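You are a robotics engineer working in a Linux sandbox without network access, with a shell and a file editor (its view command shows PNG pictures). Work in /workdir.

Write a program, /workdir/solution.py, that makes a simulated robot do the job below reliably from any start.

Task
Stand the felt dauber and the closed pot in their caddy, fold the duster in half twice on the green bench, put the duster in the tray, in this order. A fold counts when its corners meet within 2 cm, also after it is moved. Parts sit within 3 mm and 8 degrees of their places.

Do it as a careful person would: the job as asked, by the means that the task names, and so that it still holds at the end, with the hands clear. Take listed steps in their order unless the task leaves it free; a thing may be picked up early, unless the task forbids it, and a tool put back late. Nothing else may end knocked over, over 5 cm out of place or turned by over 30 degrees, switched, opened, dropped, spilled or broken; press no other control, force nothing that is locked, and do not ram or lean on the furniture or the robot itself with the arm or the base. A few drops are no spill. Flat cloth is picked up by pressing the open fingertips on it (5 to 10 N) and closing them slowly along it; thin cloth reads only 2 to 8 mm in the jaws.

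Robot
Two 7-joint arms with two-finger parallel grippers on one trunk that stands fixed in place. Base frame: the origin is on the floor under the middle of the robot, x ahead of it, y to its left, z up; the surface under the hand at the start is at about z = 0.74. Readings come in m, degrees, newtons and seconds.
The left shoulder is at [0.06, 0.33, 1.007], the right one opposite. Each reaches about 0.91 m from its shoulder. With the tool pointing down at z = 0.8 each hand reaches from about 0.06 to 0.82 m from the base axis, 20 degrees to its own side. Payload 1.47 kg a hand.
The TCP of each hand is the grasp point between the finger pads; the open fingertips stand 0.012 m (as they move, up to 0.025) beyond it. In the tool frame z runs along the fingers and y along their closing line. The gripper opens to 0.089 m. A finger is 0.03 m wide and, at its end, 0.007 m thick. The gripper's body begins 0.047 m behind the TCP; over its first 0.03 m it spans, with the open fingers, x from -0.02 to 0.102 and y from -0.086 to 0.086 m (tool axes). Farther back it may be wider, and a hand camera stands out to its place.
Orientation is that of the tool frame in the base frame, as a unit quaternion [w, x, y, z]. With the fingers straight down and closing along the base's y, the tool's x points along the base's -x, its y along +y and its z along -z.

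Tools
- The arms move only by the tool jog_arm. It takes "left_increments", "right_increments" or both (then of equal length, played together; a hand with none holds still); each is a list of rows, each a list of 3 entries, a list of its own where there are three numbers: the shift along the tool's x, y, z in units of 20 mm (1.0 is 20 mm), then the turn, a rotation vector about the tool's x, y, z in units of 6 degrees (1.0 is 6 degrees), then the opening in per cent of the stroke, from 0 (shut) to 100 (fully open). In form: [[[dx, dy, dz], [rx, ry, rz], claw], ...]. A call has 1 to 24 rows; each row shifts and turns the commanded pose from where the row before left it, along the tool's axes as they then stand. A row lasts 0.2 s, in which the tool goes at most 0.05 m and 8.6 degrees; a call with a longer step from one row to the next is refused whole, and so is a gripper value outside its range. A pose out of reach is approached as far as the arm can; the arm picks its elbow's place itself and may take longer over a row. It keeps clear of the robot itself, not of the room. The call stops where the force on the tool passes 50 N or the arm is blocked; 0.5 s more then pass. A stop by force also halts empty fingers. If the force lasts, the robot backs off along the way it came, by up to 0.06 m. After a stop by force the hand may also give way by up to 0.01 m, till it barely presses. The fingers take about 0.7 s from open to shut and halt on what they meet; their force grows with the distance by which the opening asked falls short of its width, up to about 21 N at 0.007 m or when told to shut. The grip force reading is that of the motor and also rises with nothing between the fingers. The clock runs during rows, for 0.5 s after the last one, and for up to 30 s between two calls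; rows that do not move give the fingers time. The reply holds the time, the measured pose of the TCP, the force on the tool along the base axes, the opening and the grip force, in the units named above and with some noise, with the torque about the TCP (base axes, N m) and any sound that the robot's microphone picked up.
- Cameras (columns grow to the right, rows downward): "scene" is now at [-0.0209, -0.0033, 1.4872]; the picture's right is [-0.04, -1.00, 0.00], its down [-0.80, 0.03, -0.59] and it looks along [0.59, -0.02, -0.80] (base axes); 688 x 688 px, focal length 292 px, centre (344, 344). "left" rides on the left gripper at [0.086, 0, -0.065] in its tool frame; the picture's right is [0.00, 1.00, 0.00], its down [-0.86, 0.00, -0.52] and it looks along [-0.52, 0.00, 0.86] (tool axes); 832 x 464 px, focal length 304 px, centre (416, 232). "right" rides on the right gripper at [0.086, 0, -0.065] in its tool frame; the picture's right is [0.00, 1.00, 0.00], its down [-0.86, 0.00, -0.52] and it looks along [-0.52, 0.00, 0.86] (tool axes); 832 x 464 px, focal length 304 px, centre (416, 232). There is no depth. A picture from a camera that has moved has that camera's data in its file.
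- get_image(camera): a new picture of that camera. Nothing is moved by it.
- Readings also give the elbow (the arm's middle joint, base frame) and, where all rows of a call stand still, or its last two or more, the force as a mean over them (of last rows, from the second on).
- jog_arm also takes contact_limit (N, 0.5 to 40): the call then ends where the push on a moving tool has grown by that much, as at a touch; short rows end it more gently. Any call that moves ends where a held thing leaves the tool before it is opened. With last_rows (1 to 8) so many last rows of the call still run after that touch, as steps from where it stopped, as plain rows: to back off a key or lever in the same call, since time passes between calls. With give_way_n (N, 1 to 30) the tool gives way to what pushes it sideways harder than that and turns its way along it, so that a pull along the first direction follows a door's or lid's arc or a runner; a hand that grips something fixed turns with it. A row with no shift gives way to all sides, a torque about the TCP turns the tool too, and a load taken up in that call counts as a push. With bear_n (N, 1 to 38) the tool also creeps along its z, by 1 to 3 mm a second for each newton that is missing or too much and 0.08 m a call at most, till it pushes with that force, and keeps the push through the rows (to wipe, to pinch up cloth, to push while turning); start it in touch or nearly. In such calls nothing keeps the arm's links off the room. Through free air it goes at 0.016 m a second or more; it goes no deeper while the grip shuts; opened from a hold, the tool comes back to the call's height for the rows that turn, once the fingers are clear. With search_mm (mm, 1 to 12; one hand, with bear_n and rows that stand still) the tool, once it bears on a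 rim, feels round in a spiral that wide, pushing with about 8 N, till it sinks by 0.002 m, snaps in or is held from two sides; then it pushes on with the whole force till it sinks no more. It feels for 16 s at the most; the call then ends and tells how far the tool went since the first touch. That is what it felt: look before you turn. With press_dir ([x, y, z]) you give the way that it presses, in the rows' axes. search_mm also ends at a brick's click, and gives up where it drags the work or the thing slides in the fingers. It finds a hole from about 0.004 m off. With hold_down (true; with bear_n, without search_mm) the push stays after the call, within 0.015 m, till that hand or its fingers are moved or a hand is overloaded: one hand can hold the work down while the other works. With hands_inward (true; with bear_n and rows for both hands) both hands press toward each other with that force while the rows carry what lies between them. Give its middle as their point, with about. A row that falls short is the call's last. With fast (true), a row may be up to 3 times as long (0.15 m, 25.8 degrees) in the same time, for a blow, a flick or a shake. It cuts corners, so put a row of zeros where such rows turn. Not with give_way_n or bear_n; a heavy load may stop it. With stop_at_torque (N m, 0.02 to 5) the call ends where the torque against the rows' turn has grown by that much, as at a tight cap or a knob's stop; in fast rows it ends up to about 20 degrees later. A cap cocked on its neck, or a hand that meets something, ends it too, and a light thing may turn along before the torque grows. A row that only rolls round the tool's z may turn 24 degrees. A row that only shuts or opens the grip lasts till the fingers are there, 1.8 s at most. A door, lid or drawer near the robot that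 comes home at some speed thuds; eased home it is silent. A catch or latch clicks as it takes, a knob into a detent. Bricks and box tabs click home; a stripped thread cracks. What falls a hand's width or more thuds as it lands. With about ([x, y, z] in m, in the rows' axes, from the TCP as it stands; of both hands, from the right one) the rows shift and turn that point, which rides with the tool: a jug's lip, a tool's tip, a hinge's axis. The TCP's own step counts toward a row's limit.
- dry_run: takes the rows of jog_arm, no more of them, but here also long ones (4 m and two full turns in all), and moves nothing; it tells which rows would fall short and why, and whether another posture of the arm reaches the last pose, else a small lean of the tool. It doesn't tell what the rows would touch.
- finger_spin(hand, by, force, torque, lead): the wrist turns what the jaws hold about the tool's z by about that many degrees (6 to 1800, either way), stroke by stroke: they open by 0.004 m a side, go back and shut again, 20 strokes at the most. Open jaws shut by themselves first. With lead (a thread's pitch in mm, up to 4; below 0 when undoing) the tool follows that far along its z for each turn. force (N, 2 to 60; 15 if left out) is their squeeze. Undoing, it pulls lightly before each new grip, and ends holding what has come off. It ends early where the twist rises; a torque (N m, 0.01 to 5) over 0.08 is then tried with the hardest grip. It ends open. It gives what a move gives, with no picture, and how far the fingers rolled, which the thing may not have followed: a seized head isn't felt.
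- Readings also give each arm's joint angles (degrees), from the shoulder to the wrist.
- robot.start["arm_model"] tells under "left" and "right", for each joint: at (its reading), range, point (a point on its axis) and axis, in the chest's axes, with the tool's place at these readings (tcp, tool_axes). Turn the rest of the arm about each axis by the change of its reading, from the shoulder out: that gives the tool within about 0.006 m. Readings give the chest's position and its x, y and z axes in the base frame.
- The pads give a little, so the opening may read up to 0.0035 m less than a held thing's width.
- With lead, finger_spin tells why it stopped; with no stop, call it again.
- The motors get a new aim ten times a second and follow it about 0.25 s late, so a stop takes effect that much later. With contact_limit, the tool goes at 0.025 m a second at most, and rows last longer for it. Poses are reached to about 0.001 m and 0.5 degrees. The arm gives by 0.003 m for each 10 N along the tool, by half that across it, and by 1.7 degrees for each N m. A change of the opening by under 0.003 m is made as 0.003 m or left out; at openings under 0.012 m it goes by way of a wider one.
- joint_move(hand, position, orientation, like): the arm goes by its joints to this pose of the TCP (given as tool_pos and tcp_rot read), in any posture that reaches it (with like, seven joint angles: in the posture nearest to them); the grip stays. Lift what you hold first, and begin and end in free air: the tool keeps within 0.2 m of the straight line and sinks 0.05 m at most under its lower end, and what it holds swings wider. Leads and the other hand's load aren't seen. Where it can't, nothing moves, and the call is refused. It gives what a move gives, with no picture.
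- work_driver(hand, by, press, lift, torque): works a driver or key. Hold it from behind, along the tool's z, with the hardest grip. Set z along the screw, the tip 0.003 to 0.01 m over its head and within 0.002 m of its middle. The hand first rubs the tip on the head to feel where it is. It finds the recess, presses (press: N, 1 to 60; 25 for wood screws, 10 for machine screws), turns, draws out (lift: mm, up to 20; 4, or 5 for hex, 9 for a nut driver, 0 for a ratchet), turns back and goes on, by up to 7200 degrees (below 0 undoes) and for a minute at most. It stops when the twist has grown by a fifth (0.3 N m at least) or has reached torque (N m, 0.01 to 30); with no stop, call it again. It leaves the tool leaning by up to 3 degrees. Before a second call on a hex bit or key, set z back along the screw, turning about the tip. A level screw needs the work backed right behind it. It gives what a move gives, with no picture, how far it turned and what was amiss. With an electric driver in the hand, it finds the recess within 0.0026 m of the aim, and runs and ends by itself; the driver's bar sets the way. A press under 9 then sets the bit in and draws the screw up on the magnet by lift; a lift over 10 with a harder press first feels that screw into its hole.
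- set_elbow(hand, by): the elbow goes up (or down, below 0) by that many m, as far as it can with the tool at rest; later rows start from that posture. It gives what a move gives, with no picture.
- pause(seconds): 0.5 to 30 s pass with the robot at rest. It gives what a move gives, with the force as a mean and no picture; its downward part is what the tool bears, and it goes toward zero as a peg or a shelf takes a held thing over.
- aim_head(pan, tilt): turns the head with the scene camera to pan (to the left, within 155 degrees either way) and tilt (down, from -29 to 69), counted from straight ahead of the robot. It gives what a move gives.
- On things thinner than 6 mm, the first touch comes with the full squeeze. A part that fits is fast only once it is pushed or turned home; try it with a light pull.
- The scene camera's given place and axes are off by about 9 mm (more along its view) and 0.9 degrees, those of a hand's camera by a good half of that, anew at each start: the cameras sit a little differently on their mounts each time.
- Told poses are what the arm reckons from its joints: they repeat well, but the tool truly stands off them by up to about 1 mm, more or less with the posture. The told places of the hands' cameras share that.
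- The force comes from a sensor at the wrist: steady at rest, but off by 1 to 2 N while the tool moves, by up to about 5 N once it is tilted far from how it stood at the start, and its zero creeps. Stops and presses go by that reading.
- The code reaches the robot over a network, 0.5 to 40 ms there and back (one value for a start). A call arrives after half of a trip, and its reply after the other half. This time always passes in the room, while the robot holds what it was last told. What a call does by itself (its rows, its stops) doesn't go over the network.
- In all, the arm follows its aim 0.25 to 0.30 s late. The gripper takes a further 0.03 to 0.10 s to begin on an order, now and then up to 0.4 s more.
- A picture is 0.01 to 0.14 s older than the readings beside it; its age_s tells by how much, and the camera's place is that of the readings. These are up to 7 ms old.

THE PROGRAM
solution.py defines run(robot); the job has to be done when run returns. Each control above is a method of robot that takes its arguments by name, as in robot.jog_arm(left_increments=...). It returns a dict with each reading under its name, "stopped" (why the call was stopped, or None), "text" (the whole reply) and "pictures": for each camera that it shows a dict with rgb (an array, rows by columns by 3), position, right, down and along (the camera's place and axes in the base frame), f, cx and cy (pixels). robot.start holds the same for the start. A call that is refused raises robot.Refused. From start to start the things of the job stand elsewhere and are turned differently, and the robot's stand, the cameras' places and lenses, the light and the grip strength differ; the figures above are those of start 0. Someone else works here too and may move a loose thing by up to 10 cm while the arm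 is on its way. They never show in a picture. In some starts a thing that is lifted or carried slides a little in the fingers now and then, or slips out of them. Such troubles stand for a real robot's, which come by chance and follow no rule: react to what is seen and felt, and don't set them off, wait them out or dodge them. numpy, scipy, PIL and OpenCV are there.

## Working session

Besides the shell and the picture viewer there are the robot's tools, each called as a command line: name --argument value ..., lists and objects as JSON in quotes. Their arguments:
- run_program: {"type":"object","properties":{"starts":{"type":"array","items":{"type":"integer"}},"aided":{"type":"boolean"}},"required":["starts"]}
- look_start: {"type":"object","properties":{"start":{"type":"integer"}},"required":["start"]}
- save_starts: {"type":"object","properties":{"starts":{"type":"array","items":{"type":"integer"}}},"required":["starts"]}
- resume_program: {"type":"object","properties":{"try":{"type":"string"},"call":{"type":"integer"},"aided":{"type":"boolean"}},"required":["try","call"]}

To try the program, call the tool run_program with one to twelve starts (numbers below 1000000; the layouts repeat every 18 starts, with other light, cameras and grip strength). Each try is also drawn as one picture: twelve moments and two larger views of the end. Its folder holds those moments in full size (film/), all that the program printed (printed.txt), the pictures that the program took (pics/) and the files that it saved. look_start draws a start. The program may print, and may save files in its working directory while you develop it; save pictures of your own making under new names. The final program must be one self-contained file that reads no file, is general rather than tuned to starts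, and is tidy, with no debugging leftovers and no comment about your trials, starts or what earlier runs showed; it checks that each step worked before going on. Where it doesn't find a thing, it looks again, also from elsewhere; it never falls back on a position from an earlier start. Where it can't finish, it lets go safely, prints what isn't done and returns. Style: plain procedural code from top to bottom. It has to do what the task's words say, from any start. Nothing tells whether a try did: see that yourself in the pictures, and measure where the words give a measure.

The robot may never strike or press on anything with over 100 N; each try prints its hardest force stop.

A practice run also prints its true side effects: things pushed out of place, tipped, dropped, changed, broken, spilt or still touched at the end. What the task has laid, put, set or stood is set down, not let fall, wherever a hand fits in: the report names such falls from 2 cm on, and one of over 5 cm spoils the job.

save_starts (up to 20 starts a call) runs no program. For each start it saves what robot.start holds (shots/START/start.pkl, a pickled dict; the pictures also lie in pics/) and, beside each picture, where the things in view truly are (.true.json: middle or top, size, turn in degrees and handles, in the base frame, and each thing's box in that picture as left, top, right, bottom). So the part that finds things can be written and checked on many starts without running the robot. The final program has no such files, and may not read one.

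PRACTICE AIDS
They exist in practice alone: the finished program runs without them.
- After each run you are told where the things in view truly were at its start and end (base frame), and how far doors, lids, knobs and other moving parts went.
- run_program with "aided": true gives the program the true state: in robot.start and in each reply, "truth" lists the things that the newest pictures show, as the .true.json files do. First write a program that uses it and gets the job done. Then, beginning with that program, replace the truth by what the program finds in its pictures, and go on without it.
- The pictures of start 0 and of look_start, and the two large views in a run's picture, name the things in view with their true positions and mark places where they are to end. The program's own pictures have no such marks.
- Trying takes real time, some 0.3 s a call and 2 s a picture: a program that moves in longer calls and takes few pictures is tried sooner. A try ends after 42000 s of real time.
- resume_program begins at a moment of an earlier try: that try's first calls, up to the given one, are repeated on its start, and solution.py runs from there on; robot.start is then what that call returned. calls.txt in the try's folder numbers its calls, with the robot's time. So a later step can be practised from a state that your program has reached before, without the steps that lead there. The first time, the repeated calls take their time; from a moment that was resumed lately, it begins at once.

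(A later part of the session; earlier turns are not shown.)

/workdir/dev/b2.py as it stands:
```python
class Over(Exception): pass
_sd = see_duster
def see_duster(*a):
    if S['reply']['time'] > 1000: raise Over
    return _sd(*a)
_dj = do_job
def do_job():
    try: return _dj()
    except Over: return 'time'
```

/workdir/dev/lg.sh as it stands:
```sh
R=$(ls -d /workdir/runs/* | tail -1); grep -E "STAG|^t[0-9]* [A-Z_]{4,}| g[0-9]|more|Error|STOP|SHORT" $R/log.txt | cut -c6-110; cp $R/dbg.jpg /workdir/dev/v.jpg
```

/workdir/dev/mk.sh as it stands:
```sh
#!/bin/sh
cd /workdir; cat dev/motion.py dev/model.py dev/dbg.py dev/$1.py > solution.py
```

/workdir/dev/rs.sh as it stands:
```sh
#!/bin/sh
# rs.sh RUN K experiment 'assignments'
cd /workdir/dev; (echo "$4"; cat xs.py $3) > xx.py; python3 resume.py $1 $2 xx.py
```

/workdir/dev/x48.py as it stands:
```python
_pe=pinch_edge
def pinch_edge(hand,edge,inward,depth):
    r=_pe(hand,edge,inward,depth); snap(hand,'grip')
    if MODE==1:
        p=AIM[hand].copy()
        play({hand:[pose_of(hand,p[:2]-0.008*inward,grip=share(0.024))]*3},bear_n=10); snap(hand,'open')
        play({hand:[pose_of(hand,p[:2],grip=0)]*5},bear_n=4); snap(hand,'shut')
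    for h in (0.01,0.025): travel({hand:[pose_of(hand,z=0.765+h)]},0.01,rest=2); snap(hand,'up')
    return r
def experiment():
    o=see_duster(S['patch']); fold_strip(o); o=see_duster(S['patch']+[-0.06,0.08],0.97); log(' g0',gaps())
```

```bash
cd /workdir; sed -n 1,420p src/d_cloth.py
```

```text
# ---------------------------------------------------------------- seeing the duster

EDGE = 0.31   # the duster's side
BLUR = 0.004  # by how much cloth looks wider than it is


def area(outline):
    return np.sum(outline[:, 0] * np.roll(outline[:, 1], -1) - outline[:, 1] * np.roll(outline[:, 0], -1)) / 2


def cover(outline):
    return area(outline) / EDGE ** 2


def mark_out():
    """Finds the middle of the free patch of bench between its left edge and the rigid things."""
    near, left = S['corner']
    right = others()[:, 1].max() + 0.005
    S['patch'] = np.array([max(near + 0.025, 0.32) + EDGE / 2, min((left + right) / 2, right + 0.19, left - 0.165)])


def trace_duster(view, centre, z):
    """The duster's outline at height z, as points 1 mm apart that run anticlockwise, or None."""
    colour, grid = chart(view, view['colour'], centre, 0.35, z, 0.001)
    (near, left), x, y = S['corner'], grid[..., 0], grid[..., 1]
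    green = (x > near + 0.01) & (y < left - 0.01) & (y > others()[:, 1].max() + 0.01)
    yellow = np.where(green, colour[..., 0] - colour[..., 1] > 0.42, colour[..., 1] < -0.33) & (y < left + 0.06)
    yellow = cv2.morphologyEx(yellow.astype(np.uint8), cv2.MORPH_OPEN, np.ones((3, 3), np.uint8))
    contours = [c for c in cv2.findContours(yellow, cv2.RETR_EXTERNAL, cv2.CHAIN_APPROX_NONE)[0] if cv2.contourArea(c) > 5000]
    if not contours:
        return None
    columns, rows = max(contours, key=cv2.contourArea)[:, 0].T
    points = gaussian_filter1d(grid[rows, columns, :2], 1.5, axis=0, mode='wrap')
    run = np.r_[0, np.cumsum(length(np.diff(points, axis=0)))]
    points = np.stack([np.interp(np.arange(0, run[-1], 0.001), run, axis) for axis in points.T], 1)
    return points if area(points) > 0 else points[::-1]


def see_duster(centre, z=1.12):
    """Looks for the duster, first round centre, till all of it is in view. Its outline, or None."""
    spots = [S['patch'], AT['tray'][:2], AT['caddy'][:2]]
    for _ in range(5):
        hand = 'left' if centre[1] > S['patch'][1] - 0.15 else 'right'
        park(OTHER[hand])
        hover(hand, centre + [0, 0.4 * (z - 0.895)], z, 180 * SIDE[hand] + 90, 100)
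        view = S['view'] = look(hand)
        outline = trace_duster(view, centre, BENCH + 0.002)
        if outline is None:
            centre, spots, z = spots[0], spots[1:] + spots[:1], 1.12
            continue
        rows = project(view, np.c_[outline, np.full(len(outline), BENCH)])[:, 1]
        if 3 < rows.min() and rows.max() < 320:
            break
        centre, z = (outline.min(0) + outline.max(0)) / 2 + [0, 0.03 if rows.min() <= 3 else -0.03], 1.12
    return outline


def vertices(outline):
    """The outline's sharp points: their numbers, the angles there and the directions that halve them."""
    ahead, behind = (bearing((np.roll(outline, k, 0) - outline).T) for k in (-25, 25))
    angle = (behind - ahead) % 360
    sharp = np.flatnonzero((angle == minimum_filter1d(angle, 41, mode='wrap')) & (angle < 150))
    return [(i, angle[i], heading(ahead[i] + angle[i] / 2)) for i in sharp]


def cramped(spot):
    return length(others()[:, :2] - spot).min() < 0.035


def by_hand(a, b):
    """Two spots in the order left hand, right hand."""
    return (a, b) if heading(60) @ (a - b) > 0 else (b, a)


def nearer_hand(spot):
    return min(SIDE, key=lambda hand: length(spot - shoulder(hand)[:2]))


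def strain(hand, spot, line=None):
    """By how many degrees the hand has to lean to reach a spot on the bench."""
    return length(leaned(hand, pose_of(hand, spot, BENCH + TIP, 0, (0, 0)), line)[4:6])


def best_edge(outline, inward=None):
    """The two vertices, in anticlockwise order, that look most like the ends of one of the duster's edges, or None.

    If a direction is given, the duster has to lie on that side of the edge.
    """
    choices = [(12, None)]
    points = [v for v in vertices(outline) if not cramped(outline[v[0]] + 0.03 * v[2])]
    for a in points:
        for b in points:
            ends, chord = outline[[a[0], b[0]]], outline[b[0]] - outline[a[0]]
            if 0.17 < length(chord) < EDGE + 0.05 and (inward is None or left_of(unit(chord)) @ inward > 0.8):
                between = np.roll(outline, -a[0], 0)[:(b[0] - a[0]) % len(outline)]
                bulge = abs((between - ends[0]) @ left_of(unit(chord))).max()
                flaw = abs(length(chord) - EDGE) / 0.03 + (abs(a[1] - 92) + abs(b[1] - 92)) / 30 + bulge / 0.02
                flaw += sum(map(strain, SIDE, by_hand(*ends))) / 8 - 0.7 * left_of(unit(chord)) @ S['hem']
                flaw += 1.5 * sum(length(ends - tried).max() < 0.04 for tried in S['in vain'])
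                choices.append((flaw, (a, b)))
    return min(choices, key=lambda choice: choice[0])[1]


def sides_of(outline):
    """The middles of the four sides of a duster that lies as a rectangle, anticlockwise, and how far its outline strays from them."""
    box = cv2.boxPoints(cv2.minAreaRect((outline * 1000).astype(np.float32))).astype(float) / 1000
    box = box if area(box) > 0 else box[::-1]
    middles, stray = [], 0
    for a, b in zip(box, np.roll(box, -1, 0)):
        along, inward = (outline - (a + b) / 2) @ unit(b - a), (outline - a) @ left_of(unit(b - a))
        side = (abs(along) < length(b - a) / 2 - 0.02) & (inward < np.ptp(inward) / 2)
        middles.append((a + b) / 2 + np.median(inward[side]) * left_of(unit(b - a)))
        stray = max(stray, np.ptp(inward[side]))
    return np.array(middles), stray


def side_facing(outline, way):
    """The middle of the side that faces this way, and the direction from there into the duster."""
    middles = sides_of(outline)[0]
    side = np.argmax(middles @ way)
    return middles[side], unit(middles[side - 2] - middles[side])


def lies_as(outline, long, short, slack):
    """True if the outline is a rectangle of about these measures."""
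    middles, stray = sides_of(outline)
    measures = np.sort(length(middles[:2] - middles[2:])) - BLUR
    return stray < 2 * slack and (abs(measures - [short, long]) < slack).all()


def is_square(outline):
    """True if the duster lies folded twice, even if its layers have shifted."""
    return outline is not None and lies_as(outline, EDGE / 2 + 0.012, EDGE / 2, 0.018)


def closed_corner(outline):
    """The corner where the two creases meet, and the direction in which it points."""
    outward = -unit(side_facing(outline, S['crease'])[1] + side_facing(outline, -left_of(S['crease']))[1])
    middle = sides_of(outline)[0].mean(0)
    return middle + outward * ((outline - middle) @ outward).max(), outward


def layer_edges(light):
    """Where a map shows fine lines that are dark toward its first rows, as the edges of layers are."""
    rows, columns = np.mgrid[-12:13, -12:13]
    strongest = 0
    for c, s in heading(np.arange(-75, 76, 10)).T:
        across, along = rows * c + columns * s, columns * c - rows * s
        fine, broad = (across * np.exp(-(across / blur) ** 2 / 2 - (along / 6) ** 2 / 2) / blur ** 3 for blur in (1.2, 4))
        strongest = np.maximum(strongest, cv2.filter2D(light, -1, (fine - broad) / (fine - broad)[across > 0].clip(0).sum()))
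    return (strongest > 0.03).astype(np.float32)


def stagger(outline):
    """Looks closely at the open corner of the folded duster. The way from the top layer's corner to the outermost one.

    The top layer ends as far out as a wedge can be pushed from the duster's middle without meeting an edge.
    """
    closed, inward = closed_corner(outline)
    corner = 2 * sides_of(outline)[0].mean(0) - closed
    hand = nearer_hand(corner)
    park(OTHER[hand])
    hover(hand, corner - 0.015 * inward, 0.83, nearest(bearing(inward), 180 * SIDE[hand]), 100, 10 * inward)
    view = look(hand)
    depth, aside = np.mgrid[-0.025:0.065:0.0005, -0.05:0.05:0.0005]
    spots = corner + depth[..., None] * inward + aside[..., None] * left_of(inward)
    pixels = project(view, np.dstack([spots, np.full(depth.shape, BENCH + (0.011 if from_tray(outline) < 0.15 else 0.006))]))
    edges = layer_edges(cv2.remap(view['colour'][..., 2].astype(np.float32), pixels.astype(np.float32), None, cv2.INTER_LINEAR))
    rows, columns = np.mgrid[0:61, -50:51]
    met = cv2.filter2D(edges, -1, (abs(columns) <= 0.65 * rows).astype(np.float32), anchor=(50, 0), borderType=cv2.BORDER_CONSTANT)
    regions = cv2.connectedComponents((met < 12).astype(np.uint8))[1]
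    top = spots[regions == regions[-1, 100]][0] - 0.003 * inward
    tips = outline[np.argmin(outline @ heading(bearing(inward) + np.array([-30, 0, 30])), 0)]
    return max(tips - top, key=length)


def from_tray(outline):
    """How far the duster reaches from the tray's middle toward any of its walls."""
    return abs((outline - AT['tray'][:2]) @ heading(AT['tray'][3] + np.array([0, 90]))).max()


# ---------------------------------------------------------------- touching the duster

def has_cloth(hand):
    return 0.0008 <= width(hand) < 0.03


def share(gap):
    return gap / STROKE * 100


def tips_at(hand, spot, height, lean=(0, 0), yaw=None, grip=None):
    """The pose that has the shut fingertips at this height over a spot."""
    pose = pose_of(hand, spot, BENCH + height + TIP, yaw, lean, grip)
    pose[:3] = np.r_[spot, BENCH + height] - TIP * frame(leaned(hand, pose))[:, 2]
    return leaned(hand, pose)


def level_lean(hand, spot, along):
    """The lean that reaches a spot and keeps fingers level that are apart along a direction; none, if that takes too much."""
    lean = leaned(hand, pose_of(hand, spot, 0.86, 0, (0, 0)), left_of(along))[4:6]
    return lean if length(lean) < 22 else np.zeros(2)


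def straddle(hand, spot, along, gap):
    """Brings the fingers over a spot, level with each other and a gap apart along a direction."""
    park(OTHER[hand])
    yaw = nearest(bearing(along) + 90, 180 * SIDE[hand], 180)
    return hover(hand, spot, 0.85, yaw, share(gap), level_lean(hand, spot, along))


def touch(hands):
    """Lowers the fingertips till they touch. Gives the loads that were felt just before."""
    travel({hand: [pose_of(hand, z=BENCH + 0.055)] for hand in hands}, rest=2)
    idle = [load(hand) for hand in hands]
    for hand in hands:
        move(hand, z=BENCH + 0.008, step=0.005, contact_limit=3)
    return idle


def pinch(hands, force=8):
    """Presses the open fingertips on the cloth and closes them along it, again where they stay empty. True if each hand has it."""
    start = {hand: pose_of(hand, z=BENCH + 0.055) for hand in hands}
    for _ in range(2):
        travel({hand: [pose_of(hand, z=BENCH + 0.055), start[hand]] for hand in hands})
        touch(hands)
        play({hand: [pose_of(hand, grip=AIM[hand][6] * part) for part in np.r_[1, 1, 1, np.linspace(1, 0, 8), 0, 0]] for hand in hands}, bear_n=force)
        hands = [hand for hand in hands if not has_cloth(hand)]
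        if not hands:
            return True
        force = 10
    return False


def pinch_edge(hand, edge, inward, depth):
    """Pins all layers with one finger and pushes their edge up to it with the other. True if the hand has them."""
    span, tilt = depth + 0.007, 1.5
    if not straddle(hand, edge + inward * (depth - span / 2), inward, span):
        return False
    roll = AIM[hand][4:6] - (AIM[hand][4:6] @ inward) * inward
    move(hand, lean=roll + tilt * inward)
    idle = touch([hand])[0]
    for _ in range(3):
        play({hand: [pose_of(hand, lean=roll + tilt * inward)] * 5}, bear_n=10)
        force, torque = load(hand) - idle
        uneven = -(torque[:2] @ left_of(inward) + 0.02 * force[:2] @ inward) / max(force[2], 5) / (span + 0.007) - 0.15
        if abs(uneven) < 0.15:
            break
        tilt += 1.6 * np.clip(uneven, -0.5, 0.5)
    pinned = AIM[hand][:2] + inward * span / 2
    play({hand: [pose_of(hand, pinned - inward * gap / 2, lean=roll + tilt * span / max(gap, 0.03) * inward, grip=share(gap))
                 for gap in np.r_[np.linspace(span, 0, 9)[1:], 0, 0]]}, bear_n=10)
    return has_cloth(hand) or release([hand])


def brush(hand, pinned, way):
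    """Pins the cloth with one finger and strokes it with the other, which opens what is folded back on top."""
    if straddle(hand, pinned + 0.003 * way, way, 0.006):
        touch([hand])
        play({hand: [AIM[hand]] * 4}, bear_n=8)
        start = AIM[hand].copy()
        for gaps in (np.linspace(0.006, 0.084, 14), (0.084, 0.084)):
            if play({hand: [pose_of(hand, start[:2] + (gap / 2 - 0.003) * way, grip=share(gap)) for gap in gaps]}, bear_n=8):
                break
    rise(hand, 0.86)


def release(hands, opening=30):
    """Opens the fingers where they are and lifts them clear."""
    travel({hand: [pose_of(hand, grip=opening)] for hand in hands}, rest=1)
    for hand in hands:
        rise(hand, 0.86)


def drape(hand, end, way):
    """Lowers cloth that hangs from one hand along a slope, so that it trails behind the hand, and lets go."""
    steps = ((-0.2, AIM[hand][2]), (-0.12, min(AIM[hand][2], 0.92)), (0, BENCH + 0.035))
    for _ in range(2):
        if travel({hand: [leaned(hand, pose_of(hand, end + s * way, z, lean=(0, 0))) for s, z in steps]}, 0.025) or not has_cloth(hand):
            break
    release([hand])
    S['hem'] = np.zeros(2)


def abandon():
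    """After a grip is lost: lays down on the patch what a hand still holds."""
    keeper = next((hand for hand in SIDE if has_cloth(hand) and AIM[hand][2] > 0.8), None)
    release([hand for hand in SIDE if hand != keeper])
    if keeper:
        park(OTHER[keeper])
        drape(keeper, S['patch'] - [0.11, 0], heading(180))


def pair_turn():
    return nearest(bearing(AIM['left'] - AIM['right']), 60)


def hover_pair(a, b, opening):
    """Brings the hands over two spots, with their fingers closing across the line between them. True if they got there."""
    a, b = by_hand(a, b)
    turn = nearest(bearing(a - b), 60)
    leans = [level_lean(hand, spot, heading(turn + 90)) for hand, spot in zip(SIDE, (a, b))]
    return (hover('left', a, 0.85, turn + 180, opening, leans[0]) and hover('right', b - [0, 0.15], 0.85, turn - 180, opening)
            and hover('right', b, 0.85, AIM['right'][3], lean=leans[1]))


def carry_pair(steps, span=None, step=0.025, lean=(0, 0), **options):
    """Moves both hands as one through steps of (middle, z, turn, opening); a z of None keeps the height. True if they got through."""
    span, now = span or length((AIM['left'] - AIM['right'])[:2]), pair_turn()
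    return travel({hand: [leaned(hand, pose_of(hand, middle + side * span / 2 * heading(turn), z, AIM[hand][3] + turn - now, lean, grip))
                          for middle, z, turn, grip in steps] for hand, side in SIDE.items()}, step, **options)


def lift_pair(first, spot, z):
    """Lifts the cloth to the first height, then on to z over a spot, with the hands side by side."""
    middle, turn = (AIM['left'] + AIM['right'])[:2] / 2, pair_turn()
    steps = [(middle + t * (spot - middle), first + (z - first) * min(1.5 * t, 1), turn + t * (90 - turn), 0) for t in np.linspace(0, 1, 7)]
    return carry_pair(steps + steps[-1:] * 3) and all(map(has_cloth, SIDE))


def stretch():
    """Draws the hands apart till the cloth between them is taut. The span to go on with, or None if a hand has lost it."""
    travel({hand: [pose_of(hand, (AIM[hand][0], S['patch'][1] + side * 0.2))] for hand, side in SIDE.items()}, 0.005, contact_limit=2.5)
    return length((pos('left') - pos('right'))[:2]) - 0.007 if all(map(has_cloth, SIDE)) else None


# ---------------------------------------------------------------- spreading the duster

def shake_out(outline):
    """Lifts the duster by a single layer, so that it falls open, and lays it on the patch."""
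    points = sorted(vertices(outline), key=lambda v: v[1])
    spots = [outline[i] + (0.03 if angle < 70 else 0.055) * halving for i, angle, halving in points]
    spots = sorted([spot for spot in spots if not cramped(spot)] or [outline.mean(0)],
                   key=lambda spot: sum(length(spot - tried).min() < 0.03 for tried in S['in vain']))[:3]
    for spot in spots:
        S['in vain'].append(np.array([spot]))
        hand = nearer_hand(spot)
        if straddle(hand, spot, left_of(unit(spot - shoulder(hand)[:2])), 0.04) and pinch([hand], 6) and (width(hand) < 0.005 or spot is spots[-1]):
            rise(hand, 1.15)
            return drape(hand, S['patch'] - [0.11, 0], heading(180))
        release([hand])


def spread(outline, a, b, top_only, over):
    """Takes the duster by two vertices, stretches it in the air and draws it down on the patch, turned over if that is asked.

    The edge that was held lands pointing forward, with a pleat behind it.
    """
    inward = left_of(unit(outline[b[0]] - outline[a[0]]))
    deep, opening, force = (0.013, 45, 6) if top_only else (0.005, 55, 8) if cover(outline) < 0.5 else (0.026, 45, 8)
    if not (hover_pair(*[outline[i] + 0.029 * halving + deep * inward for i, _, halving in (a, b)], opening) and pinch(SIDE, force)):
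        return release(SIDE)
    way = heading(0 if (inward @ left_of(heading(pair_turn())) > 0) != over else 180)
    end = np.array([0.615 if way[0] > 0 else np.clip(S['corner'][0] + 0.15, 0.44, 0.48), S['patch'][1]])
    span = lift_pair(0.82, end - 0.26 * way, 1.06) and stretch()
    slope, landing = ([(end + s * way, z, 90, 0) for s, z in steps] for steps in (
        ((-0.27, 1.04), (-0.24, 0.99), (-0.12, 0.895)), ((-0.01, 0.815), (0.008, 0.81), (0, 0.774))))
    if not (span and carry_pair(slope, span) and carry_pair(landing, span, 0.018, 25 * way)):
        return abandon()
    for _ in range(2):
        if carry_pair([(end + s * way, z, 90, 25) for s, z in ((0, 0.775), (0, 0.775), (0, 0.775), (-0.025, 0.825))], span, 0.02, 25 * way):
            break
    release(SIDE, 25)
    S['hem'] = way


def tug(outline, way):
    """Slides the duster by the very edge that faces this way, which draws out pleats, and a hem under the opposite edge."""
    middle, inward = side_facing(outline, way)
    along, depth = (outline - middle) @ left_of(inward), (outline - middle) @ inward
    spots = [middle + aside * left_of(inward) + (0.005 + depth[(abs(along - aside) < 0.012) & (depth < 0.1)].max(initial=-0.02)) * inward
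             for aside in (-0.1, 0.1)]
    middle = np.mean(spots, 0)
    end = np.array([np.clip(middle[0] + 0.13 * way[0], max(S['corner'][0] + 0.015, 0.3), 0.76), S['patch'][1]])
    if (end - middle) @ way > 0.02 and hover_pair(*spots, 0):
        touch(SIDE)
        carry_pair([(middle, None, pair_turn(), 0)] * 2 + [(end, None, 90, 0)], step=0.018, bear_n=3)
        release(SIDE, 0)


# ---------------------------------------------------------------- folding the duster

def fold_sheet(outline):
    """Lifts the flat duster along a middle line, so that the halves hang together, and lays it down as a strip."""
    middles = sides_of(outline)[0]
    lines = [by_hand(a + 0.018 * unit(b - a), b + 0.018 * unit(a - b)) for a, b in zip(middles[:2], middles[2:])]
    line = min(lines, key=lambda ends: sum(map(strain, SIDE, ends)) - 6 * abs(unit(ends[0] - ends[1])[0]))
    if not (hover_pair(*line, 50) and pinch(SIDE)):
        return release(SIDE)
    way = heading(180)
    end = S['patch'] + 0.14 * way
    span = lift_pair(0.925, end - 0.28 * way, 0.925) and stretch()
    slope = ((-0.27, 0.905), (-0.17, 0.88), (-0.12, 0.85), (-0.06, 0.8), (-0.02, 0.775), (0, 0.772))
    if not (span and carry_pair([(end + s * way, z, 90, 0) for s, z in slope], span, 0.02)):
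        return abandon()
    for _ in range(2):
        if carry_pair([(end + s * way, z, 90, 20) for s, z in ((0, 0.772), (0, 0.776), (0.04, 0.782), (0.04, 0.86))], step=0.02):
            break
    S['hem'] = np.zeros(2)


def fold_strip(outline):
    """Takes both layers at the strip's right end and carries them over in an arc to its left end."""
    middles = sides_of(outline)[0]
    start, goal = sorted(middles[np.argmax(length(middles[:2] - middles[2:]))::2], key=lambda middle: middle[1])
    way, depth = unit(goal - start), 0.06
    S['crease'] = -way
    if not pinch_edge('left', start, way, depth):
        return
    radius = (length(goal - start) - 0.012) / 2 - depth
    way = unit(way - 0.018 * left_of(way))
    arc = [(radius * (1 - np.cos(a)), radius * np.sin(a), np.interp(a, [1.05, 2.6], [0, 30]), 0) for a in np.radians(np.r_[15:151:15, 162, 172])]
    off = [(2 * radius, 0.014, 30, 25)] * 3 + [(2 * radius + 0.025, 0.053, 30, 25), (2 * radius + 0.025, 0.078, 0, 25)]
    arc, off = ([tips_at('left', start + (depth + s) * way, height + 0.002, -lean * way, grip=grip) for s, height, lean, grip in steps] for steps in (arc, off))
    if travel({'left': arc}, 0.02) and not travel({'left': off}, 0.02):
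        travel({'left': off[2:]}, 0.02)
    release(['left'])
```

```bash
cd /workdir; sed -n 420,600p src/d_cloth.py; cat src/e_main.py; cat src/z_dev.py; cat dev/xs.py; cd dev; sh rs.sh 118_start127 5 x48.py "MODE=1"
```

```text
def comb(outline, crease, depths):
    """Brushes the top layer away from a crease, along the open side beside it, from these depths behind the open side opposite."""
    edge, inward = side_facing(outline, -crease)
    sideways = unit(left_of(inward) * (left_of(inward) @ -closed_corner(outline)[1]))
    hand = nearer_hand(edge)
    for aside, depth in depths:
        brush(hand, edge + aside * sideways + depth * inward, -inward)


def neaten(outline):
    """Combs the folded duster till its corners lie together. Its outline, and whether they do."""
    for enough in (0.013, 0.015, 0.0165, 0.0165):
        gap = stagger(outline) if is_square(outline) else np.ones(2)
        if not enough < length(gap) < 0.06:
            break
        comb(outline, min(S['crease'], -left_of(S['crease']), key=lambda crease: crease @ gap), ((0.04, 0.145), (0.05, 0.087)))
        outline = see_duster(outline.mean(0), 0.97)
    return outline, length(gap) <= enough


def ears(outline):
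    """The corners of the open duster that are turned in: where each belongs and the direction in which it should point."""
    middles = sides_of(outline)[0]
    corners = middles + np.roll(middles, 1, 0) - middles.mean(0)
    ways = [unit(corner - middles.mean(0)) for corner in corners]
    return [(corner, way) for corner, way in zip(corners, ways) if ((outline - corner) @ way).max() < -0.012]


def is_flat(outline):
    return cover(outline) > 0.975 and lies_as(outline, EDGE, EDGE, 0.011) and not ears(outline)


def lay_flat(outline):
    """Works on the duster till it lies flat and open. Its outline, or None.

    A corner that stays tucked under is brought to the top by turning the duster over, and is brushed out there.
    """
    S['hem'], S['in vain'], tugs, fails, stuck = np.zeros(2), [], 0, 0, 0
    for _ in range(70):
        if outline is None or is_flat(outline):
            return outline
        before, edge = outline, best_edge(outline)
        nearly = not tugs and cover(outline) > 0.9
        stuck += nearly
        if tugs and cover(outline) > (0.74 if tugs == 3 else 0.84):
            tug(outline, S['hem'] if tugs % 2 else -S['hem'])
            outline, tugs = see_duster(S['patch']), tugs - 1
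        elif nearly and stuck % 4 == 3:
            for corner, way in ears(outline):
                brush(nearer_hand(corner), corner - 0.095 * way, way)
            outline = see_duster(S['patch'])
        elif edge and fails < 3 and from_tray(outline) > 0.14:
            spread(outline, *edge, top_only=fails > 0 and cover(outline) < 0.6, over=nearly and stuck % 4 == 2)
            outline, tugs = see_duster(S['patch']), 3 * S['hem'].any()
            if outline is not None:
                fails = fails + 1 if cover(outline) < min(cover(before) + 0.1, 0.74) else 0
                if length(outline.mean(0) - before.mean(0)) < 0.02:
                    S['in vain'].append(before[[edge[0][0], edge[1][0]]])
        else:
            shake_out(outline)
            outline, tugs, fails = see_duster(S['patch']), 0, 0
    return None


def fold_duster():
    """Spreads the duster and folds it twice, starting over where a step has gone wrong. Its outline when folded, or None."""
    outline = see_duster(S['patch'])
    for _ in range(8):
        outline = lay_flat(outline)
        if outline is None:
            break
        fold_sheet(outline)
        outline = see_duster(S['patch'])
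        for _ in range(2):
            if outline is not None and lies_as(outline, EDGE, EDGE / 2, 0.008):
                fold_strip(outline)
                outline = see_duster(S['patch'] + [-0.06, 0.08], 0.97)
                if is_square(outline):
                    comb(outline, S['crease'], ((0, 0.095), (0.05, 0.087)))
                    outline = see_duster(outline.mean(0), 0.97)
                    outline, neat = neaten(outline)
                    if neat:
                        return outline
    return None


# ---------------------------------------------------------------- the duster into the tray

def in_tray(inward, far):
    """A spot, measured from the tray's middle in the direction in which the duster goes in, and across it away from the robot."""
    return AT['tray'][:2] + inward * way_in() + far * left_of(way_in())


def way_in():
    return heading(nearest(AT['tray'][3], -90, 90))


def doorstep():
    """Where the folded duster is to lie before the tray, and the way that its last crease is to face there: as square as is in reach."""
    for slant in range(0, 46, 3):
        way = heading(bearing(way_in()) + slant)
        middle = in_tray(-0.11, 0.012) - (0.105 + 0.0014 * slant) * way
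        diagonal = heading(bearing(way) - 45)
        if strain('right', middle + 0.085 * diagonal) < 2 or strain('right', middle + 0.085 * diagonal, left_of(diagonal)) < 16:
            break
    return middle, way


def slide(outline, goal, way):
    """Slides the folded duster to a goal under two level fingertips, turning its last crease to face this way."""
    middle, turn = sides_of(outline)[0].mean(0), nearest(bearing(way) - bearing(-side_facing(outline, S['crease'])[1]), 0)
    hand = min(SIDE, key=lambda hand: strain(hand, middle) + strain(hand, goal))
    reach = unit(goal - shoulder(hand)[:2])
    offset = -min(0.002 * strain(hand, goal), 0.035) * reach
    turns = turn * np.minimum(np.linspace(-1, 1, 7), 0)
    spots = np.linspace(middle, goal, 7) + length(offset) * heading(bearing(offset) + turns).T
    if straddle(hand, spots[0], heading(bearing(reach) + 90 - turn), 0.06):
        touch([hand])
        yaws = AIM[hand][3] + turn + turns
        travel({hand: [leaned(hand, pose_of(hand, spot, yaw=yaw, lean=(0, 0)), heading(yaw)) for spot, yaw in zip(spots, yaws)]}, 0.018, bear_n=5)
        S['crease'] = way
    rise(hand, 0.86)


def draw_in(outline):
    """Takes the folded duster by its closed corner, where all layers hang together, and draws it over the rim, last crease first.

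    The hand turns against the swing that the drag gives to the duster.
    """
    corner, outward = closed_corner(outline)
    if not pinch_edge('right', corner, -outward, 0.05):
        return
    diagonal = heading(bearing(way_in()) - 45)
    slant = nearest(bearing(outward) - bearing(diagonal), 0)
    spots = np.linspace(AIM['right'][:2], in_tray(0.05 + 0.0005 * slant, -0.032 + 0.001 * slant), 9)
    yaws = AIM['right'][3] - (slant + 22) * np.minimum(np.linspace(0, 2, 9), 1)
    heights = np.interp(length(spots - spots[-1]), [0, 0.04, 0.1], [0.022, 0.045, 0.06])
    travel({'right': [tips_at('right', spots[0], 0.02)] + [tips_at('right', spot, height, yaw=yaw) for spot, height, yaw in zip(spots, heights, yaws)]}, 0.015)
    if length(AIM['right'][:2] - spots[-1]) < 0.02:
        for s, height in ((0.008, 0.022), (0.01, 0.036), (0.035, 0.045)):
            travel({'right': [tips_at('right', spots[-1] + s * diagonal, height, grip=40)]}, 0.015, rest=2)
    release(['right'], 40)


def see_both(centre):
    """Looks at the duster and finds the tray anew. The duster's outline, or None."""
    outline = see_duster(centre, 0.97)
    tray = find(S['view'], 'tray', AT['tray'], 0.05)
    if tray is None:
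        survey(['tray'])
    else:
        AT['tray'] = tray
    return outline


def lay_in_tray(outline):
    """Brings the folded duster into the tray. True if it is seen to lie there with its corners together."""
    for _ in range(10):
        if outline is None or not 0.2 < cover(outline) < 0.33:
            return False
        middle, (goal, way) = sides_of(outline)[0].mean(0), doorstep()
        if from_tray(outline) < 0.098:
            outline, neat = neaten(outline)
            return neat and from_tray(outline) < 0.104
        if length(middle - AT['tray'][:2]) < 0.05:
            slide(outline, AT['tray'][:2], way_in())
            goal = AT['tray'][:2]
        elif length(middle - AT['tray'][:2]) < 0.18 or length(middle - goal) < 0.012 and side_facing(outline, way)[1] @ way < -0.993:
            draw_in(outline)
            goal = AT['tray'][:2]
        else:
            slide(outline, goal, way)
        outline = see_both(goal)
    return False


# ---------------------------------------------------------------- the job

def begin(robot):
    S.update(robot=robot, reply=robot.start, model=robot.start['arm_model'], chest=np.array(robot.start['chest position']))
    AT.clear()
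    for hand, side in SIDE.items():
        picture = robot.start['pictures'][hand]['rgb']
        S[hand + ' mount'], S[hand + ' green'] = find_mount(picture), bench_colour(picture)
        yaw = bearing(pos(hand) - shoulder(hand)) + side * (robot.start[hand + '_joint angles'][6] + 170)
        AIM[hand] = np.array([0, 0, 0, yaw, 0, 0, 100.])
        AIM[hand] = measured(hand)


def do_job():
    """Does the steps in their order. Gives what is not done, or None."""
    hover('left', (0.42, 0.42), 1.08, 270)
    S['corner'] = find_bench(look('left'))
    if not survey(['caddy', 'dauber', 'pot', 'lid', 'tray']):
        return 'nothing is put away, since the caddy, the tray or one of the parts was not found'
    for name in ('dauber', 'pot', 'lid'):
        if not stow(name):
            return f'the {name} is not in its place, and the steps after that are left'
    for _ in range(4):
        survey(['tray'])
        mark_out()
        outline = fold_duster()
        if outline is None:
            return 'the duster is not folded and not in the tray'
        if lay_in_tray(outline):
            return next((f'the {name} has left its place' for name in ('dauber', 'lid') if not stow(name)), None)
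    return 'the duster does not lie folded in the tray'


def set_down(hand):
    """Lowers what the hand still holds till it bears, and lets go."""
    AIM[hand] = measured(hand)
    if 0.0008 < width(hand) < 0.06 and S['reply'][hand + '_grip_force'] > 3:
        move(hand, z=BENCH + TIP + 0.005, grip=0, step=0.005, contact_limit=4)
    release([hand], 100)


def run(robot):
    begin(robot)
    try:
        left_over = do_job()
    except robot.Refused as refusal:
        left_over = f'the job was broken off, since the robot refused a move ({refusal})'
        for hand in SIDE:
            set_down(hand)
    for hand in SIDE:
        park(hand)
    print(f'Not done: {left_over}.' if left_over else 'Done.')


# ================= development hooks
import functools, builtins, traceback, time
LOG = open('log.txt', 'w')
def log(*a): builtins.print('t%.0f' % S['reply']['time'] if 'reply' in S else '', *a, file=LOG, flush=True)
TN = {'dauber': 'felt dauber', 'lying dauber': 'felt dauber', 'pot': 'turned pot', 'lid': 'turned lid'}
TRUE = {}
def _upd(r):
    t = r.get('truth')
    if isinstance(t, dict): t = t.get('things', t)
    for x in t or []: TRUE[x['name']] = x
def mm(v): return '(' + ' '.join('%.0f' % (1000 * x) for x in v) + ')'
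def tpos(name):
    t = TRUE.get(TN.get(name, name))
    return None if t is None else np.array((t.get('centre') or t['top'])[:2])
def tstate(name):
    t = TRUE.get(TN.get(name, name))
    return '' if t is None or 'foot_top_z' not in t else '%s foot %.1f tilt %s' % (mm(t['centre'][:2]), t['foot_top_z'][0] * 1000, t['tilt'])
def gaps():
    t = TRUE.get('duster')
    if t is None: return ''
    C = np.array(t['own_corners']); d = lambda i, j: np.linalg.norm(C[i] - C[j]) * 1000
    g = sorted([d(0, 1), d(2, 3), d(0, 3), d(1, 2), d(0, 2), d(1, 3)])
    return 'gap %s top %.0f ' % ('%.0f' % g[-1] if g[-1] < 100 else '%.0f,%.0f' % tuple(g[:2]), t['top_z'] * 1000 - 740) + ''.join(mm(c - [0, 0, 0.74]) for c in C)
class Spy:
    def __init__(self, r): self.r = r; self.start = r.start; self.Refused = r.Refused; _upd(r.start)
    def __getattr__(self, k):
        f = getattr(self.r, k)
        def g(**kw):
            try: r = f(**kw)
            except self.Refused as e: log('  REFUSED', k, str(e)[:150]); raise
            _upd(r)
            if kw.get('bear_n') == 10 and len(kw.get('left_increments') or kw['right_increments']) == 10: S['wlog'] = min(r['left_grip_width'], r['right_grip_width'])
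            if k == 'get_image': S['pic'] = r['pictures'][kw['camera']]
            if r.get('stopped') and 'as much as was asked' not in r['stopped']: log('  STOP', k, r['stopped'][:160])
            if 'out of reach' in r.get('text', ''): log('  SHORT', [l[-90:] for l in r['text'].split('\n') if 'out of reach' in l][:1], {h: AIM[h].round(2).tolist() for h in SIDE if h + '_increments' in kw})
            if 'search_mm' in kw: log('  SEARCH from', [mm(pos(h)) for h in SIDE if h + '_increments' in kw])
            return r
        return g
def hook(name, after):
    if name not in globals(): return
    f = globals()[name]
    @functools.wraps(f)
    def g(*a, **k):
        r = f(*a, **k)
        try: after(r, *a, **k)
        except Exception: log('hook', name, traceback.format_exc()[-300:])
        return r
    globals()[name] = g
def _find(r, view, name, *a, **k):
    t = tpos(name)
    log(' find', name, None if r is None else '%s %.0f sc%.2f err%s' % (mm(r[:2]), r[3], match(view, name, r), mm(r[:2] - t) if t is not None else ''), tstate(name) if r is None or (t is not None and length(r[:2] - t) > 0.004) else '')
hook('find', _find)
hook('swing', lambda r, h, p: r or log('  NOSWING', h, p.round(2).tolist()))
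for _n in ('pick', 'carry', 'insert', 'seated'):
    hook(_n, lambda r, h, name, *a, _n=_n: log(_n, h, name, r, mm(pos(h)), 'w%.1f' % (width(h) * 1000), 'F', np.round(S['reply'][h + '_force']).tolist(), tstate(name)))
hook('stow', lambda r, name: log('STOW', name, r))
hook('find_bench', lambda r, v: log('bench', mm(r), mm(np.array(TRUE['green bench']['top'][:2]) + [-0.34, 0.64]) if 'green bench' in TRUE else ''))
import pickle
DBG = []; DATA = []
def tile(im, tag):
    cv2.putText(im, str(tag), (4, 16), 0, 0.5, (255, 255, 255), 1)
    DBG.append(im)
    r = DBG + [np.zeros_like(im)] * (-len(DBG) % 6)
    cv2.imwrite('dbg.jpg', np.vstack([np.hstack(r[k:k + 6]) for k in range(0, len(r), 6)]))
def _trace(r, view, centre, z):
    if r is None: return log(' trace None')
    c = (r.min(0) + r.max(0)) / 2; half = 0.2 if np.ptp(r, axis=0).max() > 0.22 else 0.125; cell = half / 150
    im = np.ascontiguousarray(chart(view, S['pic']['rgb'], c, half, z, cell)[0][:300, :300][::-1, ::-1, ::-1])
    px = lambda p: tuple(int(round(v)) for v in (299 - (p[:2] - c + half) / cell)[::-1])
    t = TRUE.get('duster')
    for k, q in enumerate(np.array(t['own_corners']) if t else []):
        cv2.circle(im, px(q), 2, (255, 0, 0), 1); cv2.putText(im, str(k), px(q), 0, 0.45, (255, 60, 60), 1)
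    S.setdefault('in vain', []); S.setdefault('hem', np.zeros(2)); e = best_edge(r)
    if e: cv2.line(im, px(r[e[0][0]]), px(r[e[1][0]]), (0, 0, 255), 1)
    m, stray = sides_of(r)
    txt = 'A%.2f %.0fx%.0f s%.0f' % (area(r) / EDGE ** 2, *(1000 * np.sort(length(m[:2] - m[2:]))), 1000 * stray)
    tile(im, 't%.0f ' % S['reply']['time'] + txt); log('T', txt, gaps() if area(r) < 0.06 and stray < 0.04 else '')
    DATA.append(dict(view={k: view[k] for k in ('at', 'axes')}, rgb=S['pic']['rgb'], outline=r, truth=t, time=S['reply']['time'], green={h: S[h + ' green'] for h in SIDE}, AT=dict(AT), corner=S['corner'], AIM=dict(AIM), S={k: v for k, v in S.items() if k not in ('robot', 'reply', 'pic', 'view')}))
    pickle.dump(DATA, open('data.pkl', 'wb'))
hook('trace_duster', _trace)
def state(): return ' | '.join('%s w%.1f' % (mm(pos(h)), width(h) * 1000) for h in SIDE)
hook('pinch_edge', lambda r, h, *a: log(' pinch_edge', bool(r), 'd%.0f w%.1f>%.1f' % (1000 * a[2], 1000 * S.get('wlog', 0), 1000 * width(h)), gaps().split(' top')[0]))
hook('pinch', lambda r, hands, *a: (r and len(hands) == 2) or log(' pinch', r, [round(1000 * width(h), 1) for h in hands]))
for _n in ('lift_pair', 'hover_pair', 'straddle', 'abandon', 'drape'):
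    hook(_n, lambda r, *a, _n=_n, **k: r or log(' ' + _n, r, state()))
def mark(tag): log('   ', tag, gaps().split('top')[-1])
hook('stretch', lambda r: log('  span', r and round(r * 1000), [round(width(h) * 1000, 1) for h in SIDE]))
for _n in ('spread', 'tug', 'shake_out', 'fold_sheet', 'fold_strip', 'comb', 'slide', 'draw_in', 'lay_in_tray', 'do_job'):
    hook(_n, lambda r, *a, _n=_n, **k: log(_n.upper(), '' if r is None else r, gaps().split(' top')[0] if _n in ('comb',) else k.get('over') and 'OVER' or ''))
CL = []
def _stag(r, o):
    log('STAG %.0f' % (1000 * length(r)), mm([-r @ -left_of(S['crease']), -r @ S['crease']]), gaps().split(' top')[0])
    hand = 'left' if AIM['left'][2] < AIM['right'][2] else 'right'
    CL.append(dict(hand=hand, view=S['lastview'], rgb=S['pic']['rgb'], outline=o, truth=TRUE.get('duster'), crease=S['crease'], green={h: S[h + ' green'] for h in SIDE}, AT=dict(AT), old=r, time=S['reply']['time']))
    pickle.dump(CL, open('close.pkl', 'wb'))
hook('stagger', _stag)
hook('look', lambda r, h: S.update(lastview={k: r[k] for k in ('at', 'axes')}))
hook('mark_out', lambda r: log('patch', mm(S['patch']), mm(S['corner'])))
_run = run
def run(robot):
    try: _run(Spy(robot))
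    except Exception: log(traceback.format_exc()); raise
SN=[]
def snap(hand,tag):
    p=S['robot'].get_image(camera=hand)['pictures'][hand]['rgb']
    im=cv2.convertScaleAbs(cv2.resize(np.ascontiguousarray(p[134:464,191:641,::-1]),(375,275)),alpha=1.4); cv2.putText(im,tag+' w%.1f'%(1000*width(hand)),(4,16),0,0.55,(255,255,255),1); SN.append(im)
    r=SN+[im*0]*(-len(SN)%4); cv2.imwrite('snap.jpg',np.vstack([np.hstack(r[k:k+4]) for k in range(0,len(r),4)]))
    log('  ',tag,'z%.1f'%(pos(hand)[2]*1000-765),'w%.1f'%(1000*width(hand)),load(hand).round(2).tolist(),gaps().split(' top')[0])
['192 351.8 s get_image\n']
```

resume_program --try "118_start127" --call 192 --aided true

```text
start 127: the program ran to its end; ended at 387 s after 27 calls; force stops 0; side effects: none; picture: runs/129_start127/film.png
truly, at the start (base frame, m): caddy middle [0.397, -0.249, 0.748], turned -96.0 degrees; turned pot middle [0.304, -0.087, 0.759], turned -106.0 degrees; turned lid middle [0.295, -0.236, 0.756], turned -151.0 degrees; felt dauber middle [0.398, -0.358, 0.767], turned 32.0 degrees; duster middle [0.403, 0.031, 0.756], its own corners [[0.436, 0.053, 0.741], [0.491, -0.007, 0.764], [0.294, -0.011, 0.741], [0.383, 0.107, 0.741]], 26% lying open; green bench top [0.59, -0.37, 0.74], turned -180.0 degrees; tray top [0.581, -0.246, 0.745], turned -82.0 degrees; maple pillar middle [0.362, -0.423, 0.822], turned -90.0 degrees; maple pillar middle [0.362, -0.471, 0.822], turned -90.0 degrees; maple pillar middle [0.362, -0.519, 0.822], turned -90.0 degrees; vane wheel middle [0.528, -0.48, 0.763], turned -90.0 degrees; red candle middle [0.308, -0.423, 0.78], turned -90.0 degrees; maple pillar middle [0.362, -0.567, 0.822], turned -90.0 degrees; red candle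 middle [0.308, -0.471, 0.78], turned -90.0 degrees; tray middle [0.581, -0.246, 0.755], turned -82.0 degrees; pillar rack middle [0.335, -0.495, 0.752], turned -90.0 degrees
truly, at the end (base frame, m): caddy middle [0.398, -0.249, 0.748], turned -96.0 degrees; turned pot middle [0.401, -0.221, 0.763], turned -111.0 degrees; turned lid middle [0.402, -0.22, 0.79], turned -148.0 degrees; felt dauber middle [0.394, -0.291, 0.771], turned 32.0 degrees; duster middle [0.404, 0.131, 0.746], its own corners [[0.47, 0.128, 0.766], [0.474, 0.212, 0.741], [0.474, 0.21, 0.742], [0.472, 0.132, 0.763]], 27% lying open; green bench top [0.59, -0.37, 0.74], turned -180.0 degrees; tray top [0.581, -0.246, 0.745], turned -82.0 degrees; maple pillar middle [0.362, -0.567, 0.822], turned -90.0 degrees; maple pillar middle [0.362, -0.519, 0.822], turned -90.0 degrees; maple pillar middle [0.362, -0.471, 0.822], turned -90.0 degrees; maple pillar middle [0.362, -0.423, 0.822], turned -90.0 degrees; red candle middle [0.308, -0.567, 0.78], turned -90.0 degrees; red candle middle [0.308, -0.519, 0.78], turned -90.0 degrees; red tape gun middle [0.454, 0.4, 0.769], turned 0.0 degrees; turned tree middle [0.308, -0.646, 0.783], turned -90.0 degrees; red candle middle [0.308, -0.471, 0.78], turned -90.0 degrees
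```

```bash
cd /workdir/dev; sh lg.sh; R=$(ls -d /workdir/runs/* | tail -1); tail -20 $R/log.txt | cut -c1-150
```

```text
FOLD_STRIP  
 g0 gap 88 top 28 (470 128 26)(474 212 1)(474 210 2)(472 132 23)
t354 T A0.52 160x314 s7 gap 1,5 top 14 (473 -93 1)(473 219 1)(473 218 2)(478 -91 1)
t366  pinch_edge True d60 w10.6>10.6 gap 1,7
t366    grip z1.1 w10.6 [[-0.6, -2.1, 11.5], [0.18, 0.0, 0.01]] gap 1,7
t368    open z0.7 w24.3 [[-1.2, 3.0, 11.7], [0.25, 0.06, -0.02]] gap 1,4
t369    shut z1.1 w10.6 [[-0.6, -0.3, 5.7], [0.13, 0.0, 0.01]] gap 1,10
t370    up z8.1 w8.4 [[-0.3, -0.7, 0.7], [0.08, -0.05, -0.01]] gap 1,5
t372    up z23.7 w8.4 [[-0.2, -0.8, 0.5], [0.11, -0.03, -0.01]] gap 1,5
t381 FOLD_STRIP  
t387 T A0.27 160x165 s18 gap 88 top 28 (470 128 26)(474 212 1)(474 210 2)(472 132 23)
t387  g0 gap 88 top 28 (470 128 26)(474 212 1)(474 210 2)(472 132 23)
```

View /workdir/dev/v.jpg

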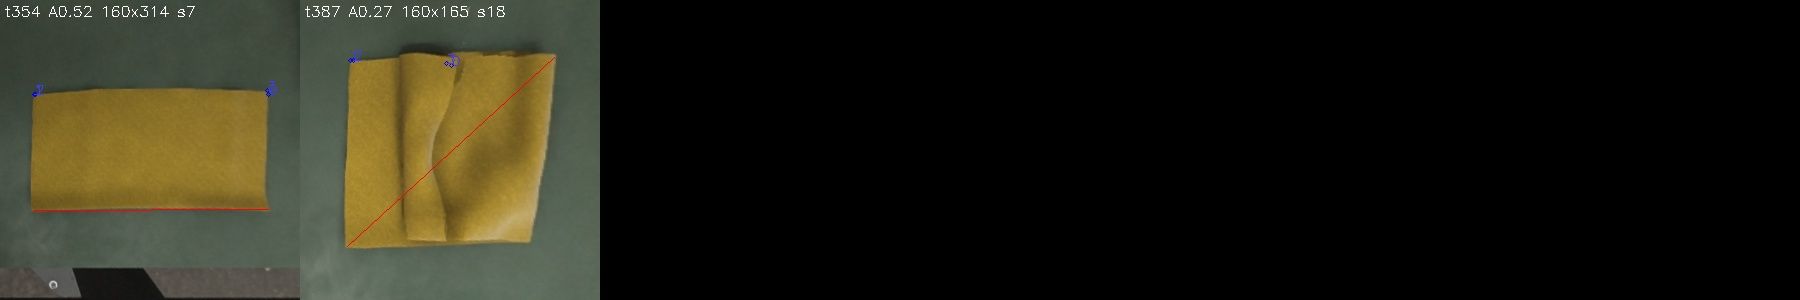

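```bash
cd /workdir/src; cat ../dev/e3.py | head -20; cat ../dev/resume.py; cat mk.sh; cat ../dev/b2.py; cat ../dev/x47.py
```

```text
import re
s=open('d_cloth.py').read()
def R(a,b):
    global s
    assert s.count(a)==1,(s.count(a),a); s=s.replace(a,b)
def FN(name,new):
    global s
    m=re.search(r'^def %s\(.*?(?=^(def |# ---)|\Z)'%name,s,re.S|re.M); s=s[:m.start()]+(new.strip('\n')+'\n\n\n' if new else '')+s[m.end():]
FN('closed_corner','')
FN('stagger','''
def closed_corner(outline):
    """The corner where the two creases meet, and the direction in which it points."""
    outward = -unit(side_facing(outline, S['crease'])[1] + side_facing(outline, -left_of(S['crease']))[1])
    middle = sides_of(outline)[0].mean(0)
    return middle + outward * ((outline - middle) @ outward).max(), outward


def layer_edges(light):
    """Where a map shows fine lines that are dark toward its first rows, as the edges of layers are."""
    rows, columns = np.mgrid[-12:13, -12:13]
# resume.py RUN K EXPERIMENT : builds a solution.py that goes on from the K-th look at the duster
from o2 import *
import pickle,re,os,base64
run_,k,exp=sys.argv[1],int(sys.argv[2]),sys.argv[3]
d='/workdir/runs/'+run_; D=pickle.load(open(d+'/data.pkl','rb'))[k]
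if 'S' in D: st=D['S']; aim=D['AIM']
else:
    calib(d); s0,_=load0(int(run_.split('start')[1])%18); AT.update(D['AT']); S['corner']=D['corner']; mark_out()
    st={k:v for k,v in S.items() if k!='robot'}; st.update(model=s0['arm_model'],chest=np.array(s0['chest position']),trailing=np.zeros(2))
    aim={'left':np.r_[S['patch']+[0,0.09],1.12,270,0,0,100],'right':np.array([0.42,-0.56,1.06,-150,0,0,100])}
st['in vain']=[]
def plain(v): return {k:plain(x) for k,x in v.items()} if isinstance(v,dict) else ('np',v.tolist()) if isinstance(v,np.ndarray) else v
code='''
array=np.array
def _un(v): return {k:_un(x) for k,x in v.items()} if isinstance(v,dict) else np.array(v[1]) if isinstance(v,tuple) and v[0]=='np' else v
def _run(robot):
    S.update(_un(%r)); AT.update(_un(%r)); AIM.update(_un(%r)); S['robot']=robot; S['reply']=robot.pause(seconds=0.5)
    experiment()
'''%(plain(st),plain(D['AT']),plain(aim))
open('/workdir/solution.py','w').write(''.join(open(f).read() for f in sorted(glob.glob('/workdir/src/[a-ez]_*.py')))+code+open('/workdir/dev/'+exp).read())
compile(open('/workdir/solution.py').read(),'s','exec')
print([l[:60] for l in open(d+'/calls.txt') if 'get_image' in l and abs(float(re.findall(r'[\d.]+',l)[1])-D['time'])<1.5])
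#!/bin/sh
cd /workdir/src
if [ "$1" = final ]; then cat [a-e]_*.py > ../solution.py; else cat [a-e]_*.py z_*.py $1 > ../solution.py; fi
python3 -m pyflakes ../solution.py 2>/dev/null || python3 -m py_compile ../solution.py
_sd = see_duster
def see_duster(*a):
    if S['reply']['time'] > 1000: raise Over
    return _sd(*a)
_dj = do_job
def do_job():
    try: return _dj()
    except Over: return 'time'
def experiment():
    o=see_both(S['patch']+[0.1,0]); log('more',doorstep()[0],bearing(doorstep()[1])-bearing(way_in()))
    lay_in_tray(o)
```

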